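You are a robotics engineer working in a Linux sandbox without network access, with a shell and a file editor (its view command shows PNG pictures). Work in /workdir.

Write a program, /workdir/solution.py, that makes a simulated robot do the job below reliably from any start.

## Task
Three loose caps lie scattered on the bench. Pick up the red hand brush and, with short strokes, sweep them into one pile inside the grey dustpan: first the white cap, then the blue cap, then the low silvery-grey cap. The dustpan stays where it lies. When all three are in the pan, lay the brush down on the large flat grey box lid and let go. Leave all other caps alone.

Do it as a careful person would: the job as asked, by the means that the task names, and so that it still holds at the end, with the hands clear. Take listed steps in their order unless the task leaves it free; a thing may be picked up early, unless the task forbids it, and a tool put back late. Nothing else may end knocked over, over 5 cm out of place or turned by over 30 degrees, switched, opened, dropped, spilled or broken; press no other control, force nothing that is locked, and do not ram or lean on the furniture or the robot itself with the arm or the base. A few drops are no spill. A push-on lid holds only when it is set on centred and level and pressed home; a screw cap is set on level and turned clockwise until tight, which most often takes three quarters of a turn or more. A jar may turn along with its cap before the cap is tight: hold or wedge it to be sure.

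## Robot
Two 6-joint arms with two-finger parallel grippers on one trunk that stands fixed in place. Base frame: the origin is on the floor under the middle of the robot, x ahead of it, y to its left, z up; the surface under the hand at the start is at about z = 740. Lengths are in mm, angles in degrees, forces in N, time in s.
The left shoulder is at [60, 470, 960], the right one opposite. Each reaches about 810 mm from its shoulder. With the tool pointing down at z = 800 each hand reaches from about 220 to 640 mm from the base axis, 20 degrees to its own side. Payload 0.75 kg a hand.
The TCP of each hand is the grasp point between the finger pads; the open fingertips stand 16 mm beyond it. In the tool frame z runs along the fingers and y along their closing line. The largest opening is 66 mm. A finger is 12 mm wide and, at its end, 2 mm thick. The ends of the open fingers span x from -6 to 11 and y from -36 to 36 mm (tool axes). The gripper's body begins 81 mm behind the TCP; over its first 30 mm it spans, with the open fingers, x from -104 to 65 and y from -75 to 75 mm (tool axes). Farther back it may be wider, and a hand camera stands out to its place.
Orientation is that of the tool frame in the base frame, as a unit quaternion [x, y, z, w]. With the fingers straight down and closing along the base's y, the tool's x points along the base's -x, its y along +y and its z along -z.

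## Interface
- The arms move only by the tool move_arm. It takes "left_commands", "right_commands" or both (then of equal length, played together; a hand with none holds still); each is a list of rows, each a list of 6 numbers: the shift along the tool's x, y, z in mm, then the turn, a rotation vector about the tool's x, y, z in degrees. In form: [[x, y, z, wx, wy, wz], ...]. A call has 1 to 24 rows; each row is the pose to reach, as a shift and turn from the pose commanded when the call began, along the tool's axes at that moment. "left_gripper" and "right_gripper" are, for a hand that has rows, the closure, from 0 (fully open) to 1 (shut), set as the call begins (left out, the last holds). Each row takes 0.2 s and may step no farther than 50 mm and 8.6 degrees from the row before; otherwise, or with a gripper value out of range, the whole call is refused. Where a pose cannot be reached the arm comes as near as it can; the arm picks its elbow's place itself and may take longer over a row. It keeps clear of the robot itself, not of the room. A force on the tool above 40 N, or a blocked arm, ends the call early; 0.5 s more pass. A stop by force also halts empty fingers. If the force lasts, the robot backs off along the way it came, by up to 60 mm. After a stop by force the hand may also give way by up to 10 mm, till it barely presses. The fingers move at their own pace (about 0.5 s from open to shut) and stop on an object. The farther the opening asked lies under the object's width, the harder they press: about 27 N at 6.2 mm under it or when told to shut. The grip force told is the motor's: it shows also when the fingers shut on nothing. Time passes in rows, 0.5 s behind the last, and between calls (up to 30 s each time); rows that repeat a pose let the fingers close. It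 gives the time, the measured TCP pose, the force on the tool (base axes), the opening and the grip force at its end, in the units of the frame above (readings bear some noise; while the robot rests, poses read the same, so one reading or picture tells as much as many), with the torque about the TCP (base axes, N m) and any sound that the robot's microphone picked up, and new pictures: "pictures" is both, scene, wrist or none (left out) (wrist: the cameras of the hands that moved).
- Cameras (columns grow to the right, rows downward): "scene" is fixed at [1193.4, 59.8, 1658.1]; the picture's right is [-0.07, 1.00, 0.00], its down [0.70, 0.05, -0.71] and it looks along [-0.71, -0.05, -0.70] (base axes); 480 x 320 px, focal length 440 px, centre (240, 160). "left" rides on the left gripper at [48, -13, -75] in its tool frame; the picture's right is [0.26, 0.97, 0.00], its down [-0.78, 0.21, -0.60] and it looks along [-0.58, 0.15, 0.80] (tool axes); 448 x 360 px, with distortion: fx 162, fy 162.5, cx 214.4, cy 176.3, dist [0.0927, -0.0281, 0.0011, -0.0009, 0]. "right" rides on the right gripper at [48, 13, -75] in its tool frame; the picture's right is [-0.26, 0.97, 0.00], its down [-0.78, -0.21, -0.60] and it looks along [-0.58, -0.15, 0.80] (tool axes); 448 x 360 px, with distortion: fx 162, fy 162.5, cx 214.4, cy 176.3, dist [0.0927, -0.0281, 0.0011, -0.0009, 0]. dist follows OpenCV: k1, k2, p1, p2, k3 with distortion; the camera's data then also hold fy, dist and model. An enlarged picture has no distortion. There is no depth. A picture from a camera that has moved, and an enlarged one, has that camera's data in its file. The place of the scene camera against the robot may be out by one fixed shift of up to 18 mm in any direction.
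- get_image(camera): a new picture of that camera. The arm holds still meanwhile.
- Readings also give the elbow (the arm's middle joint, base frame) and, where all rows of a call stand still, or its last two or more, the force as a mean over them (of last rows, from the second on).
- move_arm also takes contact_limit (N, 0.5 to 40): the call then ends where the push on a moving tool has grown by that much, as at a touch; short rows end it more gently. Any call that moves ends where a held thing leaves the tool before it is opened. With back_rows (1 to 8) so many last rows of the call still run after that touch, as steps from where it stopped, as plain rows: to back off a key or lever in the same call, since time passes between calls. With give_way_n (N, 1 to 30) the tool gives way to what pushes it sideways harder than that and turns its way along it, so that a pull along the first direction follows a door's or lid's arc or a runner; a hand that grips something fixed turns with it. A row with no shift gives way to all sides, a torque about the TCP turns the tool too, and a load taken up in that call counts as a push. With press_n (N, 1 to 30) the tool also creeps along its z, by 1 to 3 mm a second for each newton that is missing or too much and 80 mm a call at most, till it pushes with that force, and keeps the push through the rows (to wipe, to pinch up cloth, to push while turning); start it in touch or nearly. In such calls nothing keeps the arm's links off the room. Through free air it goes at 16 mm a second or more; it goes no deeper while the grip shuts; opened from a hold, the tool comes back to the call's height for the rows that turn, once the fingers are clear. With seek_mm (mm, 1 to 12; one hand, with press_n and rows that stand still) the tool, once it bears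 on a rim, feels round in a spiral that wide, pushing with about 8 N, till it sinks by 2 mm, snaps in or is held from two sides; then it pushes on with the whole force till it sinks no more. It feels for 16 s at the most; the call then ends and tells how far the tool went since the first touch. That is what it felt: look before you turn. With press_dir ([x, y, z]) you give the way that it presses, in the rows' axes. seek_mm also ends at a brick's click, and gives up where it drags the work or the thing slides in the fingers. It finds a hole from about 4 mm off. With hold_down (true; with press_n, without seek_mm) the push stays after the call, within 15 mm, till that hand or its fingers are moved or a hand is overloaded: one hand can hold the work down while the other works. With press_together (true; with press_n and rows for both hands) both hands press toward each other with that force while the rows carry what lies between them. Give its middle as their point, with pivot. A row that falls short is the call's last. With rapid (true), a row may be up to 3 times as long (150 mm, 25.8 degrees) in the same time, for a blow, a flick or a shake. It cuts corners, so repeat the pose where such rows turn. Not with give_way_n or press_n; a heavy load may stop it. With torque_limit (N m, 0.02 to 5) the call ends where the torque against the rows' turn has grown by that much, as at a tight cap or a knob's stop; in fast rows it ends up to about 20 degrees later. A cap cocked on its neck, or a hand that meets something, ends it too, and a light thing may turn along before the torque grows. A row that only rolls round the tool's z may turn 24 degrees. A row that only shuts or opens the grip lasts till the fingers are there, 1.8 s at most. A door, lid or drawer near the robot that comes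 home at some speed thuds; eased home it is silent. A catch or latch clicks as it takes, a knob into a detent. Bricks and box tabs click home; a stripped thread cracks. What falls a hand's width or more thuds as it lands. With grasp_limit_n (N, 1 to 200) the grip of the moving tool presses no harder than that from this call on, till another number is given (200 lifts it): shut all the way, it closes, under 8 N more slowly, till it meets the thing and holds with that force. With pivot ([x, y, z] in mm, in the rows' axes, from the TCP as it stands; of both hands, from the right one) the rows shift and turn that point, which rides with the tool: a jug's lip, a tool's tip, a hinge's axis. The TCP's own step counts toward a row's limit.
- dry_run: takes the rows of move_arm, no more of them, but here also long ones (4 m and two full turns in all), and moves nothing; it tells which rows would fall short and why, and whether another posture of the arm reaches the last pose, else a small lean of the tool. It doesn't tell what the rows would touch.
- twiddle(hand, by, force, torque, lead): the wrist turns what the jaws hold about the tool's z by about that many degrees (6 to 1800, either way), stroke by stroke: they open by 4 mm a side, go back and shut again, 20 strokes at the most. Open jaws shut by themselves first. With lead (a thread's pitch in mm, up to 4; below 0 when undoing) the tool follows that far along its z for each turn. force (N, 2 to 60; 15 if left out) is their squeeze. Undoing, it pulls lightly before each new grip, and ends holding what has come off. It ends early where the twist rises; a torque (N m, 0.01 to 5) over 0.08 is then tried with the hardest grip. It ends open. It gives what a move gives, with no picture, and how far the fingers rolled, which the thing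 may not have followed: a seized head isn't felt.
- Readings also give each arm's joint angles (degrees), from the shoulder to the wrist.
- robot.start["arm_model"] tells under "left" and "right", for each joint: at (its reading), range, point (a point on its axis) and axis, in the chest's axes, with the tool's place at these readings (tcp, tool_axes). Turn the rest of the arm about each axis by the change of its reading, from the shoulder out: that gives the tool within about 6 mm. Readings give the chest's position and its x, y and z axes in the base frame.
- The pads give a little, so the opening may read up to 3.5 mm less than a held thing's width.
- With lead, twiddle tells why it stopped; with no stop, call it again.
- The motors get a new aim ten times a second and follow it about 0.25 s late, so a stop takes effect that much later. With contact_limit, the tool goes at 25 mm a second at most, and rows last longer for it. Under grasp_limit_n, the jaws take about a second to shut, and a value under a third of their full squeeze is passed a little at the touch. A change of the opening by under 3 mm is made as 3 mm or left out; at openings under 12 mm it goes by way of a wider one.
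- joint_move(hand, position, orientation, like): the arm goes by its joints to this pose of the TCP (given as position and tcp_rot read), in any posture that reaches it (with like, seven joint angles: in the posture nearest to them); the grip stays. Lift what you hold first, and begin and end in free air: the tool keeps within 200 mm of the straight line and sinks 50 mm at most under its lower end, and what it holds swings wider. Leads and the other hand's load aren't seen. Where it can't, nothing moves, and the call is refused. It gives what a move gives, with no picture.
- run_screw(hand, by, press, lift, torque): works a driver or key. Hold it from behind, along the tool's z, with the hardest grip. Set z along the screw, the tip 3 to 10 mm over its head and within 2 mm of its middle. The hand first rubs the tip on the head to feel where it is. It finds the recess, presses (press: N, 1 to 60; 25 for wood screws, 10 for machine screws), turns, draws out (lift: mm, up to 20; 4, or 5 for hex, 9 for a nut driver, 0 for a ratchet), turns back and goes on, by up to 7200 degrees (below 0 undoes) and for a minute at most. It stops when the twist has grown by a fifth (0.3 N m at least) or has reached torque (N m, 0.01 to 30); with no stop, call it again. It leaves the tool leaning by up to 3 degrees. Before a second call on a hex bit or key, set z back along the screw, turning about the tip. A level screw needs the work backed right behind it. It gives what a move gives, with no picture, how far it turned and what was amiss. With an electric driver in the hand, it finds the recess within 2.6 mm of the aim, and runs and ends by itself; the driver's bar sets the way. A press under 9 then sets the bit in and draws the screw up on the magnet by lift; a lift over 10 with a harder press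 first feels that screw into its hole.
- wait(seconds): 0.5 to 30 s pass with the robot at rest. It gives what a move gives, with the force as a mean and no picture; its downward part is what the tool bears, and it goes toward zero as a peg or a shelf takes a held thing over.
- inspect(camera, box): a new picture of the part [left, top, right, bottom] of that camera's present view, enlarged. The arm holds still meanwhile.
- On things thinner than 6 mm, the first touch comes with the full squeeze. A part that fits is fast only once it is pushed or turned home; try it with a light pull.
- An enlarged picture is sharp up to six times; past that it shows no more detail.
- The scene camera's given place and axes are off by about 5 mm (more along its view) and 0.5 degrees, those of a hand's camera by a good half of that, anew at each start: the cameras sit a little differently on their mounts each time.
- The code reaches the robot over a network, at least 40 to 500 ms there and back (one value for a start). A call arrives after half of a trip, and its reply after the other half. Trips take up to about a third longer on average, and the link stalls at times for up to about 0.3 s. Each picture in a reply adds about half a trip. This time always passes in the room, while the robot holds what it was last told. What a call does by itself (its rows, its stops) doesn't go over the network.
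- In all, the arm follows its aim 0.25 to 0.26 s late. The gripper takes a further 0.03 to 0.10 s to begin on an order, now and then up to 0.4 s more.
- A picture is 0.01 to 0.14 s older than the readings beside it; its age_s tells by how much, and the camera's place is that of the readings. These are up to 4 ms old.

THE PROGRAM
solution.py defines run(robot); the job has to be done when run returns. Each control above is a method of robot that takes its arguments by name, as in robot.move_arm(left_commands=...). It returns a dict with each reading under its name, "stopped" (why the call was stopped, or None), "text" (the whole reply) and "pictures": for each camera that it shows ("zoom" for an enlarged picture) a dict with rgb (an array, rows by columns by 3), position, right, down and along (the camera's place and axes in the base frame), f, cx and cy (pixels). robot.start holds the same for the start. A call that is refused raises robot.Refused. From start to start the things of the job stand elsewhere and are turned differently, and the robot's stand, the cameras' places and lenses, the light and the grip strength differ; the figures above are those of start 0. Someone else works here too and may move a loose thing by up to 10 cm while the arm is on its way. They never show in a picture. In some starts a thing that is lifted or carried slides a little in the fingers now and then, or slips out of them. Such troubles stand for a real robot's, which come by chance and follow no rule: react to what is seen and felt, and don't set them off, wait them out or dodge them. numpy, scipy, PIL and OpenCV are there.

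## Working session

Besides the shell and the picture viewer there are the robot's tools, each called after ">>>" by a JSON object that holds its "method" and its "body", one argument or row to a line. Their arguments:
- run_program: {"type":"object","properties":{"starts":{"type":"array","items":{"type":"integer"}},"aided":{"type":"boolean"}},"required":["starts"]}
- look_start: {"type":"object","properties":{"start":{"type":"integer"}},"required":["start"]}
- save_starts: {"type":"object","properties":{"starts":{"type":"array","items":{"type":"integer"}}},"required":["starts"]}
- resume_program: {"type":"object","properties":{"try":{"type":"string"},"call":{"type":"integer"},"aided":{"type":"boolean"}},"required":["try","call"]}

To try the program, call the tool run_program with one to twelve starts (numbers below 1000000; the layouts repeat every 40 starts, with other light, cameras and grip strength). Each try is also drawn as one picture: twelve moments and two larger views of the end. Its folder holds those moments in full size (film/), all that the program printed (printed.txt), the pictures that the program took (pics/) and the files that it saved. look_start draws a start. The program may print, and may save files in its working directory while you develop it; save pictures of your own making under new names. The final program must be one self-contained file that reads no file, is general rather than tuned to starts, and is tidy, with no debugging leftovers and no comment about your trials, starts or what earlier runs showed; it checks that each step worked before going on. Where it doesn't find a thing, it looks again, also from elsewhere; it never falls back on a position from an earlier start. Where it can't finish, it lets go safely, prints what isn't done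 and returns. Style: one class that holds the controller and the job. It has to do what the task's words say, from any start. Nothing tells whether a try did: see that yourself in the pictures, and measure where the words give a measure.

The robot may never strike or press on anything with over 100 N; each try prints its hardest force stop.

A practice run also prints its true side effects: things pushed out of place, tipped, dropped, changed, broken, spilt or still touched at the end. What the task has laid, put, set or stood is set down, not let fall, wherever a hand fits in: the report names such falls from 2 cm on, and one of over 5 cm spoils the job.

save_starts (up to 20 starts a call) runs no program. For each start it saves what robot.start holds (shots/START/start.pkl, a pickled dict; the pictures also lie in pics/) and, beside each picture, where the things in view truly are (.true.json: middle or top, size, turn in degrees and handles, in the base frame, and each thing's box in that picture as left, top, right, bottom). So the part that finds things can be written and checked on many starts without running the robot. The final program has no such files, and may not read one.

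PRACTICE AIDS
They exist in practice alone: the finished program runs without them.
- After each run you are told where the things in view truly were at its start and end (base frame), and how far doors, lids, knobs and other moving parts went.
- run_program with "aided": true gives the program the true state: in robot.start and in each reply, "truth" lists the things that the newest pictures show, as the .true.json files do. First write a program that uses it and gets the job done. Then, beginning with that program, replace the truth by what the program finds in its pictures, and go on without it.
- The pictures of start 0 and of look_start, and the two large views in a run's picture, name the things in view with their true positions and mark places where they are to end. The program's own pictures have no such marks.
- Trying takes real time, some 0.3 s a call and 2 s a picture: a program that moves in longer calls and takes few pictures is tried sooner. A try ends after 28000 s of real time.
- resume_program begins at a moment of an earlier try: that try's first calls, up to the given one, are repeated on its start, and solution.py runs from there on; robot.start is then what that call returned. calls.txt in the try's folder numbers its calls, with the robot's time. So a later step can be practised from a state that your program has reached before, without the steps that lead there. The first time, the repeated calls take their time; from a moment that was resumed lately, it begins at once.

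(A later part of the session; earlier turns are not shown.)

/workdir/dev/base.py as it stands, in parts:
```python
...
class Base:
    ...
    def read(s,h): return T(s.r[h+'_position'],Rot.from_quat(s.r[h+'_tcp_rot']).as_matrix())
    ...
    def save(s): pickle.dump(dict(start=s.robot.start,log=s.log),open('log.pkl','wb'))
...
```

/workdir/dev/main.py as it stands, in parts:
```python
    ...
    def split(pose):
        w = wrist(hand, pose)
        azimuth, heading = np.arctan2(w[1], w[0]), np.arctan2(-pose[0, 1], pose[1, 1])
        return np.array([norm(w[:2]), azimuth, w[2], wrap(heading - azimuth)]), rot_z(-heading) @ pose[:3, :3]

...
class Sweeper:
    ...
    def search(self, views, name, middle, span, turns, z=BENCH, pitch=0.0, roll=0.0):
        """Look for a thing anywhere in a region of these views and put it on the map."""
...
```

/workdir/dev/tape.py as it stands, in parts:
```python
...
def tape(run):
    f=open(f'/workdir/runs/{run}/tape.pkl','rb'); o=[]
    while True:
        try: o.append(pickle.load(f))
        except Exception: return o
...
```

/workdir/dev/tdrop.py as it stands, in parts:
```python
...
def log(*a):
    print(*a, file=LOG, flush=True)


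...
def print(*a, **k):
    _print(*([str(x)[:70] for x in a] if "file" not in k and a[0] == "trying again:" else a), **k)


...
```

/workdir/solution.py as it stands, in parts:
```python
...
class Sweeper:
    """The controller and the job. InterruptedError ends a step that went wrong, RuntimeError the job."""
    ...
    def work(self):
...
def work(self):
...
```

>>> {"method": "run_program", "body": {
  "starts": [320,321,322,323,326,328],
  "aided": true
}}

```text
start 320: the program ran to its end; ended at 98 s after 35 calls; force stops 0; side effects: hand brush was dropped, not set down; picture: runs/064_start320/film.png
truly, at the start (base frame, mm): hand brush middle [349.0, -351.0, 779.0], turned -46.0 degrees; ribbed cap middle [607.0, -54.0, 753.0], turned -121.0 degrees; dustpan middle [494.0, 318.0, 772.0], turned -87.0 degrees; ribbed cap middle [436.0, -46.0, 753.0], turned 19.0 degrees; short-shot cap middle [331.0, 56.0, 748.0], turned 116.0 degrees; packing box lid middle [620.0, -324.0, 749.0], turned 85.0 degrees
truly, at the end (base frame, mm): hand brush middle [481.0, 183.0, 766.0], turned 90.0 degrees; ribbed cap middle [607.0, -54.0, 753.0], turned -121.0 degrees; dustpan middle [494.0, 318.0, 772.0], turned -87.0 degrees; ribbed cap middle [436.0, -46.0, 753.0], turned 19.0 degrees; short-shot cap middle [326.0, -124.0, 748.0], turned 39.0 degrees; packing box lid middle [620.0, -324.0, 749.0], turned 85.0 degrees; left bench drawer middle [383.0, 100.0, 616.0], slid to 0.0 (shut 0.0, open 360.0); marker pen middle [540.0, -700.0, 749.0], turned -70.0 degrees
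truly, parts that move: right bench drawer slides from 0 (shut) to 360 (open) mm: 0 at the start, 0 to 0 on the way, 0 at the end; left bench drawer slides from 0 (shut) to 360 (open) mm: 0 at the start, 0 to 0 on the way, 0 at the end
failed: no hand reaches the toppled brush
recovered 0 of 1
calls 35 swept 0 laid False wall 92

start 321: the program ran to its end; ended at 126 s after 39 calls; force stops 0; side effects: hand brush on the floor; hand brush was dropped, not set down; picture: runs/064_start321/film.png
truly, at the start (base frame, mm): hand brush middle [344.0, -335.0, 779.0], turned 6.0 degrees; ribbed cap middle [593.0, -17.0, 753.0], turned -41.0 degrees; dustpan middle [631.0, 334.0, 772.0], turned 136.0 degrees; ribbed cap middle [430.0, -25.0, 753.0], turned 61.0 degrees; short-shot cap middle [343.0, 98.0, 748.0], turned 144.0 degrees; packing box lid middle [640.0, -290.0, 749.0], turned -90.0 degrees; left bench drawer middle [383.0, 150.0, 616.0], slid to 0.0 (shut 0.0, open 360.0)
truly, at the end (base frame, mm): ribbed cap middle [593.0, -17.0, 753.0], turned -41.0 degrees; dustpan middle [630.0, 333.0, 772.0], turned 136.0 degrees; ribbed cap middle [430.0, -25.0, 753.0], turned 61.0 degrees; short-shot cap middle [343.0, 98.0, 748.0], turned 144.0 degrees; packing box lid middle [640.0, -290.0, 749.0], turned -90.0 degrees; marker pen middle [540.0, -650.0, 749.0], turned -70.0 degrees
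truly, parts that move: left bench drawer slides from 0 (shut) to 360 (open) mm: 0 at the start, 0 to 0 on the way, 0 at the end; right bench drawer slides from 0 (shut) to 360 (open) mm: 0 at the start, 0 to 0 on the way, 0 at the end
failed: the brush can't be brought within reach of the left hand
recovered 0 of 1
calls 39 swept 0 laid False wall 89

start 322: the program ran to its end; ended at 239 s after 91 calls; force stops 0; side effects: hand brush was dropped, not set down; picture: runs/064_start322/film.png
truly, at the start (base frame, mm): hand brush middle [279.0, -293.0, 779.0], turned 63.0 degrees; ribbed cap middle [568.0, -47.0, 753.0], turned 175.0 degrees; dustpan middle [627.0, 219.0, 772.0], turned 151.0 degrees; ribbed cap middle [390.0, -55.0, 753.0], turned -3.0 degrees; short-shot cap middle [231.0, 39.0, 748.0], turned -165.0 degrees; packing box lid middle [555.0, -273.0, 749.0], turned -88.0 degrees
truly, at the end (base frame, mm): hand brush middle [370.0, 227.0, 759.0], turned -14.0 degrees; ribbed cap middle [568.0, -47.0, 753.0], turned 175.0 degrees; dustpan middle [628.0, 218.0, 772.0], turned 151.0 degrees; ribbed cap middle [390.0, -55.0, 753.0], turned -3.0 degrees; short-shot cap middle [231.0, 39.0, 748.0], turned -165.0 degrees; packing box lid middle [555.0, -273.0, 749.0], turned -88.0 degrees; left bench drawer middle [333.0, 100.0, 616.0], slid to 0.0 (shut 0.0, open 360.0); marker pen middle [490.0, -700.0, 749.0], turned -70.0 degrees
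truly, parts that move: left bench drawer slides from 0 (shut) to 360 (open) mm: 0 at the start, 0 to 0 on the way, 0 at the end; right bench drawer slides from 0 (shut) to 360 (open) mm: 0 at the start, 0 to 0 on the way, 0 at the end; mould cleaner spray button slides from 0 (shut) to 3 (open) mm: -0 at the start, -0 to -0 on the way, -0 at the end
failed: no hand reaches the toppled brush
recovered 1 of 2
calls 91 swept 0 laid False wall 142

start 323: the program ran to its end; ended at 95 s after 36 calls; force stops 0; side effects: hand brush was dropped, not set down; picture: runs/064_start323/film.png
truly, at the start (base frame, mm): hand brush middle [240.0, -185.0, 779.0], turned -80.0 degrees; ribbed cap middle [566.0, -104.0, 753.0], turned 4.0 degrees; dustpan middle [425.0, 294.0, 772.0], turned -91.0 degrees; ribbed cap middle [337.0, -46.0, 753.0], turned 156.0 degrees; short-shot cap middle [269.0, 49.0, 748.0], turned -76.0 degrees; packing box lid middle [540.0, -340.0, 749.0], turned -90.0 degrees
truly, at the end (base frame, mm): hand brush middle [385.0, 258.0, 783.0], turned -8.0 degrees; ribbed cap middle [566.0, -104.0, 753.0], turned 4.0 degrees; dustpan middle [425.0, 294.0, 772.0], turned -91.0 degrees; ribbed cap middle [337.0, -46.0, 753.0], turned 156.0 degrees; short-shot cap middle [269.0, 49.0, 748.0], turned -76.0 degrees; packing box lid middle [540.0, -340.0, 749.0], turned -90.0 degrees; marker pen middle [440.0, -700.0, 749.0], turned -70.0 degrees; sponge middle [540.0, -690.0, 756.0]
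truly, parts that move: mould cleaner spray button slides from 0 (shut) to 3 (open) mm: -0 at the start, -0 to -0 on the way, -0 at the end
failed: the brush can't be brought within reach of the left hand
recovered 0 of 1
calls 36 swept 0 laid False wall 83

start 326: the program ran to its end; ended at 428 s after 159 calls; force stops 0; side effects: hand brush was dropped, not set down; picture: runs/064_start326/film.png
truly, at the start (base frame, mm): hand brush middle [322.0, -199.0, 779.0], turned 41.0 degrees; ribbed cap middle [607.0, 80.0, 753.0], turned -39.0 degrees; dustpan middle [538.0, 385.0, 772.0], turned -23.0 degrees; ribbed cap middle [462.0, 77.0, 753.0], turned -147.0 degrees; short-shot cap middle [256.0, 123.0, 748.0], turned -10.0 degrees; packing box lid middle [597.0, -276.0, 749.0], turned -81.0 degrees
truly, at the end (base frame, mm): hand brush middle [681.0, 152.0, 771.0], turned -144.0 degrees; ribbed cap middle [612.0, 72.0, 758.0], turned -43.0 degrees; dustpan middle [527.0, 389.0, 772.0], turned -24.0 degrees; ribbed cap middle [462.0, 77.0, 753.0], turned -147.0 degrees; short-shot cap middle [256.0, 123.0, 748.0], turned -10.0 degrees; packing box lid middle [597.0, -276.0, 749.0], turned -81.0 degrees; marker pen middle [540.0, -600.0, 749.0], turned -70.0 degrees
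truly, parts that move: right bench drawer slides from 0 (shut) to 360 (open) mm: 0 at the start, 0 to 0 on the way, 0 at the end
failed: no hand reaches the toppled brush
recovered 3 of 4
calls 159 swept 0 laid False wall 237

start 328: the program ran to its end; ended at 100 s after 35 calls; force stops 0; side effects: hand brush was dropped, not set down; picture: runs/064_start328/film.png
truly, at the start (base frame, mm): hand brush middle [288.0, -254.0, 779.0], turned -80.0 degrees; ribbed cap middle [618.0, 60.0, 753.0], turned -141.0 degrees; dustpan middle [520.0, 330.0, 772.0], turned -120.0 degrees; ribbed cap middle [354.0, 56.0, 753.0], turned -39.0 degrees; short-shot cap middle [249.0, 148.0, 748.0], turned -145.0 degrees; packing box lid middle [537.0, -287.0, 749.0], turned -89.0 degrees
truly, at the end (base frame, mm): hand brush middle [313.0, 137.0, 770.0], turned -25.0 degrees; ribbed cap middle [618.0, 60.0, 753.0], turned -141.0 degrees; dustpan middle [520.0, 330.0, 772.0], turned -120.0 degrees; ribbed cap middle [354.0, 56.0, 753.0], turned -39.0 degrees; short-shot cap middle [236.0, 121.0, 748.0], turned -147.0 degrees; packing box lid middle [537.0, -287.0, 749.0], turned -89.0 degrees; marker pen middle [440.0, -600.0, 749.0], turned -70.0 degrees; sponge middle [540.0, -590.0, 756.0]
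truly, parts that move: mould release spray button slides from 0 (shut) to 3 (open) mm: -0 at the start, -0 to -0 on the way, -0 at the end; mould cleaner spray button slides from 0 (shut) to 3 (open) mm: -0 at the start, -0 to -0 on the way, -0 at the end
failed: no hand reaches the toppled brush
recovered 0 of 1
calls 35 swept 0 laid False wall 80
```

```bash
cd /workdir/runs; for d in 064*; do echo $d; grep "@@" $d/log.txt | cut -c1-190; done; python3 - <<'E'
from PIL import Image
import glob
fs=sorted(glob.glob('/workdir/runs/064*/film.png'))
M=Image.new('RGB',(1800,800))
for i,f in enumerate(fs): M.paste(Image.open(f).crop((20,600,620,1000)),(i%3*600,i//3*400))
M.save('/workdir/pics/z.png')
E
```

```text
064_start320
[12 49s] clasp @@ right w 35.6 true tilt 0 yaw -45 centre z 39 handle z 63 in pan frame c[-495.  176.] h[-433.  234.] est r0 p2 handle err [-2.  5.  1.]
[28 79s] clasp @@ left w 21.6 true tilt 3 yaw -73 centre z 39 handle z 63 in pan frame c[-291.  155.] h[-210.  177.] est r0 p2 handle err [4. 1. 3.]
@@ DROP 32 [122. 112.]
[35 98s] find_brush @@ true tilt 90 yaw 90 centre z 26 handle z 28 in pan frame c[34. 22.] h[-49.  49.] est r-90 p0 handle err [ 9.  1. -9.]
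[35 98s] roll_over @@ False
@@ FAILED no hand reaches the toppled brush
064_start321
[12 52s] clasp @@ right w 35.6 true tilt 0 yaw 6 centre z 39 handle z 63 in pan frame c[ 443. -678.] h[ 389. -743.] est r0 p2 handle err [-5.  8.  2.]
[29 89s] clasp @@ left w 21.7 true tilt 0 yaw -75 centre z 39 handle z 63 in pan frame c[ 326. -526.] h[ 254. -482.] est r0 p2 handle err [-6.  1.  1.]
@@ DROP 33 [190.  45.]
[39 126s] find_brush @@ true tilt 90 yaw -31 centre z -722 handle z -722 in pan frame c[-164.  349.] h[-241.  305.] est r0 p-0 handle err [ 206. -214.  784.]
@@ FAILED the brush can't be brought within reach of the left hand
064_start322
[12 48s] clasp @@ right w 35.5 true tilt 0 yaw 63 centre z 39 handle z 63 in pan frame c[ 114. -617.] h[ 118. -702.] est r0 p2 handle err [4. 1. 1.]
[28 82s] clasp @@ left w 21.8 true tilt 2 yaw -89 centre z 39 handle z 63 in pan frame c[  74. -470.] h[  31. -397.] est r0 p2 handle err [ 7. -4.  1.]
@@ DROP 32 [118.  72.]
[35 98s] find_brush @@ true tilt 90 yaw 63 centre z 18 handle z 18 in pan frame c[-6. 59.] h[-26. -27.] est r90 p-1 handle err [ 0.  1. -1.]
[35 98s] roll_over @@ False
[40 113s] clasp @@ left w 21.8 true tilt 90 yaw 61 centre z 18 handle z 18 in pan frame c[-9. 59.] h[-32. -26.] est r90 p-1 handle err [ 4. -3. -3.]
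[49 136s] turn_over @@
[51 143s] find_brush @@ true tilt 90 yaw 101 centre z 18 handle z 18 in pan frame c[ -97. -163.] h[ -24. -212.] est r90 p0 handle err [ 2.  2. -0.]
[56 157s] clasp @@ left w 30.6 true tilt 88 yaw 102 centre z 19 handle z 20 in pan frame c[ -94. -161.] h[ -20. -209.] est r90 p0 handle err [-3.  0. -3.]
[62 168s] roll_over @@ True
[65 177s] find_brush @@ true tilt 177 yaw 102 centre z 30 handle z 11 in pan frame c[ -74. -137.] h[ -18. -202.] est r180 p3 handle err [-0. -1. -0.]
[70 189s] clasp @@ left w 21.8 true tilt 177 yaw 101 centre z 30 handle z 11 in pan frame c[ -76. -138.] h[ -20. -203.] est r180 p3 handle err [ 3. -0.  0.]
[78 209s] turn_over @@
[80 215s] find_brush @@ true tilt 0 yaw -90 centre z 39 handle z 63 in pan frame c[ -63. -179.] h[-105. -105.] est r0 p2 handle err [ 1. -2.  4.]
[84 224s] clasp @@ left w 21.8 true tilt 1 yaw -88 centre z 39 handle z 64 in pan frame c[ -66. -180.] h[-110. -108.] est r0 p2 handle err [ 7. -1.  2.]
@@ DROP 88 [ -35. -111.]
[91 239s] find_brush @@ true tilt 89 yaw -14 centre z 19 handle z 15 in pan frame c[ -59. -119.] h[-135. -165.] est r90 p1 handle err [184. -32.   5.]
[91 239s] roll_over @@ False
@@ FAILED no hand reaches the toppled brush
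064_start323
[12 49s] clasp @@ right w 35.6 true tilt 1 yaw -81 centre z 39 handle z 63 in pan frame c[-311.  176.] h[-227.  192.] est r0 p1 handle err [ 1. -2.  2.]
[29 79s] clasp @@ left w 21.6 true tilt 0 yaw -88 centre z 39 handle z 63 in pan frame c[-280.  113.] h[-197.  119.] est r0 p2 handle err [ 3. -5.  2.]
@@ DROP 33 [126.   9.]
[36 95s] find_brush @@ true tilt 1 yaw -8 centre z 43 handle z 67 in pan frame c[137.  43.] h[147. 127.] est r0 p2 handle err [ 1. -2.  4.]
@@ FAILED the brush can't be brought within reach of the left hand
064_start326
[12 48s] clasp @@ right w 35.5 true tilt 0 yaw 41 centre z 39 handle z 63 in pan frame c[147. 623.] h[185. 698.] est r0 p1 handle err [-0. -1.  2.]
[28 85s] clasp @@ left w 21.4 true tilt 1 yaw -1 centre z 39 handle z 63 in pan frame c[130. 448.] h[210. 478.] est r0 p1 handle err [-6. -5.  3.]
@@ DROP 32 [113. -58.]
[35 103s] find_brush @@ true tilt 2 yaw -30 centre z 43 handle z 64 in pan frame c[156. -54.] h[240. -66.] est r0 p1 handle err [-4.  0.  2.]
[40 117s] clasp @@ left w 21.4 true tilt 2 yaw -29 centre z 43 handle z 64 in pan frame c[155. -51.] h[240. -61.] est r0 p1 handle err [-2.  4.  3.]
@@ DROP 44 [-79.  52.]
[47 131s] find_brush @@ true tilt 90 yaw -41 centre z 18 handle z 19 in pan frame c[-31.  -8.] h[ 41. -58.] est r-90 p0 handle err [-1.  3. -0.]
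[47 131s] roll_over @@ False
[52 147s] clasp @@ left w 22.1 true tilt 90 yaw -42 centre z 18 handle z 18 in pan frame c[-32.  -9.] h[ 40. -60.] est r-90 p1 handle err [-3.  1.  1.]
[60 168s] turn_over @@
[62 175s] find_brush @@ true tilt 90 yaw 101 centre z 18 handle z 18 in pan frame c[285. 176.] h[218. 233.] est r90 p1 handle err [-2.  2.  2.]
[67 187s] clasp @@ left w 30.7 true tilt 88 yaw 103 centre z 18 handle z 18 in pan frame c[283. 174.] h[214. 229.] est r90 p0 handle err [-7. -1.  2.]
[73 198s] roll_over @@ True
[76 208s] find_brush @@ true tilt 177 yaw 102 centre z 30 handle z 11 in pan frame c[259. 153.] h[210. 224.] est r180 p3 handle err [-2.  1.  0.]
[81 222s] clasp @@ left w 21.8 true tilt 177 yaw 102 centre z 30 handle z 11 in pan frame c[259. 153.] h[210. 224.] est r180 p3 handle err [-3. -0.  1.]
[89 242s] turn_over @@
[91 249s] find_brush @@ true tilt 0 yaw -75 centre z 39 handle z 63 in pan frame c[275. 192.] h[327. 125.] est r0 p1 handle err [-3. -0.  3.]
[95 259s] clasp @@ left w 21.4 true tilt 0 yaw -75 centre z 39 handle z 63 in pan frame c[276. 192.] h[328. 125.] est r0 p2 handle err [-2.  0.  3.]
@@ DROP 99 [ 59. -29.]
[102 278s] find_brush @@ true tilt 92 yaw 23 centre z 23 handle z 20 in pan frame c[ 86. -12.] h[162.  32.] est r-90 p-1 handle err [-2.  3.  0.]
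[102 278s] roll_over @@ False
[107 293s] clasp @@ left w 22.1 true tilt 92 yaw 25 centre z 23 handle z 20 in pan frame c[ 91. -10.] h[166.  36.] est r-90 p-0 handle err [3. 5. 1.]
[116 315s] turn_over @@
[118 322s] find_brush @@ true tilt 90 yaw 101 centre z 18 handle z 18 in pan frame c[276. 184.] h[209. 240.] est r90 p1 handle err [1. 2. 2.]
[123 334s] clasp @@ left w 30.7 true tilt 89 yaw 103 centre z 18 handle z 18 in pan frame c[272. 180.] h[202. 234.] est r90 p1 handle err [-7. -1.  2.]
[129 345s] roll_over @@ True
[132 354s] find_brush @@ true tilt 177 yaw 103 centre z 30 handle z 11 in pan frame c[248. 161.] h[197. 230.] est r180 p3 handle err [1. 1. 0.]
[137 369s] clasp @@ left w 21.8 true tilt 177 yaw 104 centre z 30 handle z 11 in pan frame c[247. 160.] h[196. 229.] est r180 p3 handle err [-0. -0.  1.]
[145 389s] turn_over @@
[147 395s] find_brush @@ true tilt 0 yaw -90 centre z 39 handle z 63 in pan frame c[192. 425.] h[226. 347.] est r0 p2 handle err [-2. -1.  5.]
[151 410s] clasp @@ left w 21.8 true tilt 1 yaw -89 centre z 39 handle z 63 in pan frame c[194. 425.] h[228. 348.] est r0 p2 handle err [ 1. -0.  4.]
@@ DROP 155 [ 61. 143.]
[159 428s] find_brush @@ true tilt 84 yaw -144 centre z 31 handle z 20 in pan frame c[-67. 156.] h[-130.   96.] est r90 p-0 handle err [-130. -157.   -3.]
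[159 428s] roll_over @@ False
@@ FAILED no hand reaches the toppled brush
064_start328
[12 50s] clasp @@ right w 35.4 true tilt 1 yaw -79 centre z 39 handle z 63 in pan frame c[-462.  -86.] h[-398.  -30.] est r0 p1 handle err [10.  7.  2.]
[28 81s] clasp @@ left w 21.6 true tilt 3 yaw -89 centre z 39 handle z 63 in pan frame c[-355.  -55.] h[-282.  -11.] est r0 p1 handle err [10. -3.  1.]
@@ DROP 32 [-0. 69.]
[35 100s] find_brush @@ true tilt 177 yaw -25 centre z 30 handle z 11 in pan frame c[-106.   86.] h[-113.  171.] est r180 p4 handle err [6. 1. 2.]
@@ FAILED no hand reaches the toppled brush
```

View /workdir/pics/z.png

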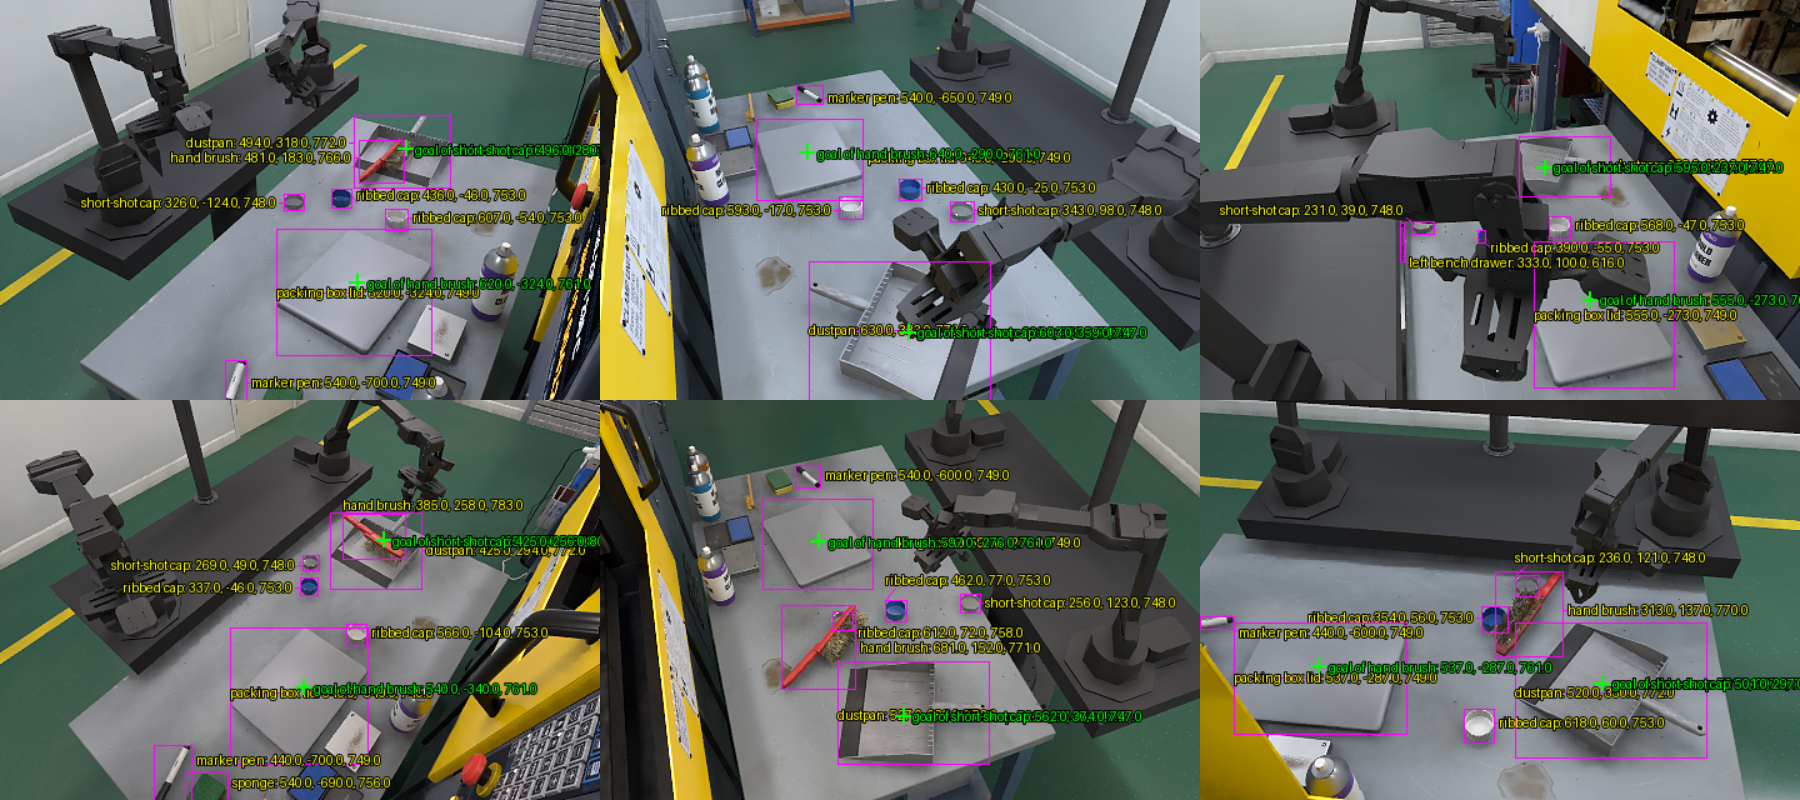

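```bash
cd /workdir/runs; for d in 051_start232 053_start257 053_start265 056_start285 062_start84; do echo == $d; grep "seat\|left the hand\|STOPPED\|settle" $d/log.txt | sed -e 's/find_cap.*seat/seat/' -e 's/OFF.*//' | grep -B5 "left the hand" | cut -c1-90; done; echo; python3 - <<'E'
import glob,re
import numpy as np
rows=[]
for f in sorted(glob.glob('/workdir/runs/05[1367]*/log.txt')+glob.glob('/workdir/runs/06[23]*/log.txt')):
    last=None; j=[]
    for l in open(f):
        m=re.search(r'seat (-?\d+)/(-?\d+) w',l)
        if 'take left' in l:
            m2=re.search(r'seat (-?\d+)/(-?\d+)',l); last=int(m2.group(2)); continue
        if m and last is not None:
            v=int(m.group(2))
            if v-last>=5: j.append(f'{last}>{v}')
            last=v
        if 'left the hand' in l: j.append(f'{last}>OUT'); last=None
    if j: print(f.split('/')[-2],*j)
E
```

```text
== 051_start232
   STOPPED 216 stopped in row 7 (left hand): the held thing left 
[216 674s] put raised the brush left the hand
== 053_start257
[190 591s] seat -0/6 w 21.6 
[193 601s] seat -0/6 w 21.6 
[196 613s] seat -1/6 w 21.6 
   STOPPED 261 stopped in row 16 (left hand): the held thing left
   STOPPED 325 stopped in row 1 (left hand): the held thing left 
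[325 1018s] put raised the brush left the hand
== 053_start265
[185 482s] take left w 21.5 seat 1/0
   STOPPED 208 stopped in row 7 (left hand): the held thing left 
[232 588s] settle 2/2
[232 588s] take left w 21.5 seat 2/2
   STOPPED 251 stopped in row 6 (left hand): the held thing left 
[251 650s] look raised the brush left the hand
[251 650s] find_cap raised the brush left the hand
== 056_start285
[691 1485s] seat 3/6 w 21.6 
[695 1494s] seat 2/6 w 21.6 
[698 1504s] seat 3/6 w 21.6 
[701 1516s] seat 6/12 w 21.6 
   STOPPED 703 stopped in row 6 (left hand): the held thing left 
[703 1521s] put raised the brush left the hand
== 062_start84
[347 972s] seat 3/2 w 21.8 
   STOPPED 350 stopped in row 11 (left hand): the force on the to
[353 998s] seat 5/4 w 21.8 
[358 1022s] seat 12/16 w 21.8 
   STOPPED 359 stopped in row 9 (left hand): the held thing left 
[359 1026s] put raised the brush left the hand
Traceback (most recent call last):
  File "<stdin>", line 9, in <module>
AttributeError: 'NoneType' object has no attribute 'group'
```

```bash
cd /workdir/runs; python3 - <<'E'
import glob,re
import numpy as np
n=0
for f in sorted(glob.glob('/workdir/runs/05[367]*/log.txt')+glob.glob('/workdir/runs/06[23]*/log.txt')):
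    last=None; j=[]; n+=1
    for l in open(f):
        m=re.search(r'seat (-?\d+)/(-?\d+) w',l)
        if 'take left' in l:
            m2=re.search(r'seat (-?\d+)/(-?\d+)',l); last=int(m2.group(2)) if m2 else 0; j.append('|'); continue
        if m and last is not None:
            v=int(m.group(2))
            if v-last>=4 or v>10: j.append(f'{last}>{v}')
            last=v
        if 'STOPPED' in l and 'held thing' in l: j.append(f'{last}>OUT'); last=None
    print(f.split('/')[-2],*j)
print(n)
E
```

```text
053_start243 | -4>20 | 0>4 4>8 | -4>0 0>4 4>8 6>12 | 0>4 | -5>2
053_start257 | -8>-2 | -4>2 6>OUT None>OUT
053_start258 | 4>8 8>12 | 2>6 6>10 | 4>14 | 4>8 | | | 2>6 6>10 | 2>8 8>14 | 0>4 | 2>6 | 4>8 | 4>10 | 2>8 |
053_start264 | -6>-2 -2>6
053_start265 | -2>2 2>8 | | -2>4 4>8 | | 4>10 | 0>OUT | 2>OUT
053_start266 | 2>6 2>8
053_start267 | 0>4 | 2>6 6>10 | 0>8 8>12 | 4>14 | 4>8 | 4>8 8>20 | 2>6
053_start268 |
053_start270 | |
053_start275 | -4>8
053_start278 | -8>0 0>4 | 0>6 | -2>2 2>6 6>10 | 2>8 | -4>4
053_start279 | -8>4
056_start280 | -2>4 4>10 | 0>4 | 0>4 4>14 | 2>10 | 0>8 | | 2>6 | 0>6
056_start281 | -4>2 | 2>6 8>12 | -2>6 | | | 2>6 | 0>4 4>8 | 0>4 | 0>6
056_start282 |
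056_start285 | 2>6 6>10 | 4>8 | 4>8 8>12 | | | 6>10 | | 6>10 | | | 6>10 | | 4>8 | 4>8 | 4>8 8>24 | | 6>18 | | 4>8 | 2>10 | | | | 2>6 6>10 | 8>18 | 8>12 | 4>10 | 6>12 12>OUT None>OUT None>OUT | | 4>12 |
056_start286 | -6>0
056_start287 |
056_start288 |
056_start289 |
056_start291 | 0>4 4>8 | 0>6
056_start292 |
056_start293 | -6>-2 -8>-4 -6>0
056_start294 | 0>10 | 4>8 | -8>-2 -2>16 | 2>6 | | 2>8 | 2>8 |
057_start117 | 0>8 10>22 | 0>4 6>14 | 2>8 | | 4>24 | 4>20 | 0>6 6>12 | 0>6 6>12 | | 4>12 | | 6>12 | | 2>6 6>12 | 4>8 8>12 | | 2>8
057_start157
057_start44 | -2>4 4>8 8>16 | 0>12 | -4>4
057_start84 | 2>18 | -2>6 | -2>10 10>12 | 0>4 | 2>6 | 0>4 4>10 | 2>6 | -2>4 6>10 | -2>14 | 0>4 | 4>16 | 0>8 2>12 |
062_start117 | 0>8 8>14 | 2>6 6>10 | 2>6 8>12 | | 2>6 6>12 | 0>16 | 2>10 | 0>6 | 4>10 10>14 | | 4>10 10>12 | 0>12 | | 6>14 | 4>10 | 6>14 | 6>20 | 0>4 4>10 | 4>10 10>12 |
062_start157 | 0>6 6>10 | -4>8 | 4>10 | 2>10 | 2>14 | 2>6 | 2>10 10>14 | -2>10 | -4>0 0>4 6>10 | 2>10 | 0>4 4>12 | 2>6 | -2>6 | -2>4 4>10 | 2>10 |
062_start44 | -2>2 0>6 6>10 | 2>22 | 0>10 | 0>12 | 4>22 | 2>10 | 4>8 | 4>20 | | | | 4>8 8>18 | 2>20 | 2>8 8>18 |
062_start84 | | 0>4 4>8 | 0>6 | | | | 0>6 -2>8 | | | 0>14 | 4>16 16>OUT | -2>18 | 4>10 |
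063_start300 |
063_start301 | 2>10 10>12 | 2>6 | 2>8 | 2>6 6>12 | 2>6 8>16 | -6>0 0>4 |
063_start302 | 0>6 | 4>8 | 2>10 10>12 | 4>8 | 2>6
063_start303 | -4>2 -2>4 -2>6
063_start304 | -4>0 2>6 6>10 | 2>6 8>14 | 2>6 | 2>8 | 2>10 | | 2>16 |
063_start305 |
063_start306 | -2>6 | 0>6 6>12 | | -2>2 2>10 | 0>6 | -4>0 0>8 | -4>4 6>10 |
063_start307 | -2>2 3>8 | 2>6 10>12 | 0>6 8>18 | 0>6 | -4>0
063_start308 |
063_start309 | -4>4 | 8>18 | |
063_start310 |
063_start312 |
44
```

```bash
cd /workdir/runs; python3 - <<'E'
import glob,re,collections
import numpy as np
by=collections.defaultdict(list); per={}
for f in sorted(glob.glob('/workdir/runs/056*/log.txt')+glob.glob('/workdir/runs/06[23]*/log.txt')):
    last=None; hold=None; L=[]
    for l in open(f):
        m=re.search(r'seat (-?\d+)/(-?\d+) w',l)
        if 'take left' in l or ' put ' in l: last=None; hold=None; continue
        h=re.search(r'hold \[(.*?)\] (MOUNT)?',l)
        if h: hold=tuple(float(x) for x in h.group(1).split())+(bool(h.group(2)),)
        if m:
            v=int(m.group(2))
            if last is not None and hold:
                d=v-last; L.append((hold,d))
                by['roll',hold[3]].append(d); by['pitch',hold[2]].append(d); by['along',hold[1]].append(d); by['mount',hold[4]].append(d); by['side',hold[0]].append(d); by['side*roll',np.sign(hold[0])*hold[3]].append(d)
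            last=v; hold=None
    per[f.split('/')[-2]]=L
for k in sorted(by): 
    a=np.array(by[k]); print(k,len(a),a.mean().round(1),'P>=6',(a>=6).mean().round(2))
for k,L in per.items():
    a=np.array([d for h,d in L if h[3]==0 and h[2]==3]); b=np.array([d for h,d in L if not(h[3]==0 and h[2]==3)])
    print(k,'plain',len(a),a.mean().round(1) if len(a) else '', 'other',len(b),b.mean().round(1) if len(b) else '')
E
```

```text
('along', 25.0) 71 1.4 P>=6 0.1
('along', 60.0) 155 1.7 P>=6 0.12
('along', 92.0) 123 0.8 P>=6 0.06
('along', 116.0) 151 1.1 P>=6 0.08
('along', 120.0) 100 0.9 P>=6 0.07
('along', 128.0) 30 1.2 P>=6 0.1
('mount', False) 506 1.3 P>=6 0.09
('mount', True) 124 0.6 P>=6 0.06
('pitch', 3.0) 387 1.0 P>=6 0.07
('pitch', 6.0) 19 4.4 P>=6 0.32
('pitch', 14.0) 94 1.5 P>=6 0.11
('pitch', 18.0) 22 1.4 P>=6 0.09
('pitch', 25.0) 100 0.9 P>=6 0.07
('pitch', 28.0) 8 0.8 P>=6 0.12
('roll', -28.0) 114 1.6 P>=6 0.12
('roll', -14.0) 152 1.1 P>=6 0.07
('roll', 0.0) 258 1.1 P>=6 0.09
('roll', 14.0) 90 0.9 P>=6 0.06
('roll', 28.0) 16 2.5 P>=6 0.19
('side', -1.0) 172 1.1 P>=6 0.08
('side', 0.0) 1 0.0 P>=6 0.0
('side', 1.0) 444 1.2 P>=6 0.09
('side', 2.0) 13 0.5 P>=6 0.0
('side*roll', np.float64(-28.0)) 84 1.7 P>=6 0.14
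('side*roll', np.float64(-14.0)) 114 0.8 P>=6 0.06
('side*roll', np.float64(0.0)) 258 1.1 P>=6 0.09
('side*roll', np.float64(14.0)) 128 1.2 P>=6 0.07
('side*roll', np.float64(28.0)) 46 1.6 P>=6 0.11
056_start280 plain 5 3.2 other 5 3.6
056_start281 plain 9 1.1 other 14 1.4
056_start282 plain 0  other 0 
056_start285 plain 4 4.5 other 23 2.6
056_start286 plain 5 0.0 other 29 0.1
056_start287 plain 3 -0.7 other 34 0.1
056_start288 plain 1 0.0 other 15 0.0
056_start289 plain 6 0.0 other 14 0.1
056_start291 plain 7 1.7 other 11 0.0
056_start292 plain 0  other 15 0.1
056_start293 plain 5 -0.4 other 27 0.5
056_start294 plain 8 1.2 other 8 3.2
062_start117 plain 4 1.5 other 25 2.7
062_start157 plain 5 0.0 other 30 2.5
062_start44 plain 5 0.0 other 26 3.0
062_start84 plain 2 0.0 other 34 2.4
063_start300 plain 6 0.3 other 10 0.0
063_start301 plain 7 1.4 other 17 2.0
063_start302 plain 6 1.3 other 9 1.1
063_start303 plain 13 0.5 other 15 0.5
063_start304 plain 11 0.4 other 14 1.9
063_start305 plain 7 0.0 other 13 0.3
063_start306 plain 5 1.6 other 16 2.1
063_start307 plain 5 1.2 other 12 3.0
063_start308 plain 2 1.0 other 15 -0.1
063_start309 plain 6 0.7 other 10 2.4
063_start310 plain 9 0.4 other 21 0.0
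063_start312 plain 6 -0.3 other 16 0.2
```

```bash
cd /workdir/dev; cat tape.py | head -12; cat > grab.py <<'E'
"""Replay runs with their own code; store what search_brush was given, and the sweeper at the end."""
import sys,pickle,os,types,copy,io,contextlib
from tape import tape
import numpy as np
class End(BaseException): pass
class Replay:
    class Refused(Exception): pass
    def __init__(s,T): s.T,s.n,s.start,s.truth=T,0,T[0][2],T[0][2].get('truth',[])
    def __getattr__(s,name):
        def call(**k):
            if s.n+1>=len(s.T): raise End
            s.n+=1; r=s.T[s.n][2]
            if r.get('truth'): s.truth=r['truth']
            return r
        return call
def snap(s): return copy.deepcopy({k:v for k,v in s.__dict__.items() if k not in('robot','route')})
for run in sys.argv[1:]:
    os.makedirs('/tmp/rp',exist_ok=True); os.chdir('/tmp/rp')
    m=types.ModuleType('m'); exec(open(f'/workdir/runs/{run}/solution.py').read(),m.__dict__)
    s=m.Sweeper(Replay(tape(run))); out=[]; inner=m.Sweeper.search_brush
    def hook(self,views,*a,**k):
        t=[t for t in self.robot.truth if t['name']=='hand brush']
        if len(views)<4: out.append(dict(n=self.robot.n,me=snap(self),views=copy.deepcopy(views),args=a,truth=t[0] if t else None))
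        return inner(self,views,*a,**k)
    m.Sweeper.search_brush=hook
    try:
        with contextlib.redirect_stdout(io.StringIO()): s.work()
    except End: pass
    os.makedirs('/workdir/dev/cases',exist_ok=True)
    pickle.dump(dict(searches=out,end=snap(s)),open(f'/workdir/dev/cases/{run}.pkl','wb')); print(run,len(out),s.robot.n,len(s.robot.T)-1,flush=True)
E
export OMP_NUM_THREADS=1; (python3 grab.py 064_start320 064_start321 064_start322 064_start323 057_start157 & python3 grab.py 064_start326 064_start328 053_start257; wait)
```

```text
import pickle,sys,numpy as np
sys.path.insert(0,'/workdir/dev')
from main import *
np.set_printoptions(precision=1,suppress=True,linewidth=220)
def tape(run):
    f=open(f'/workdir/runs/{run}/tape.pkl','rb'); o=[]
    while True:
        try: o.append(pickle.load(f))
        except Exception: return o
def pose_in(r,h): return frame(r[h+'_position'],Rotation.from_quat(r[h+'_tcp_rot']).as_matrix())
if __name__=='__main__':
    T=tape(sys.argv[1]); h=sys.argv[2]
064_start320 1 35 35
064_start326 10 159 159
064_start321 4 39 39
064_start328 1 35 35
064_start322 5 91 91
064_start323 1 36 36
057_start157 11 89 89
053_start257 7 325 325
```

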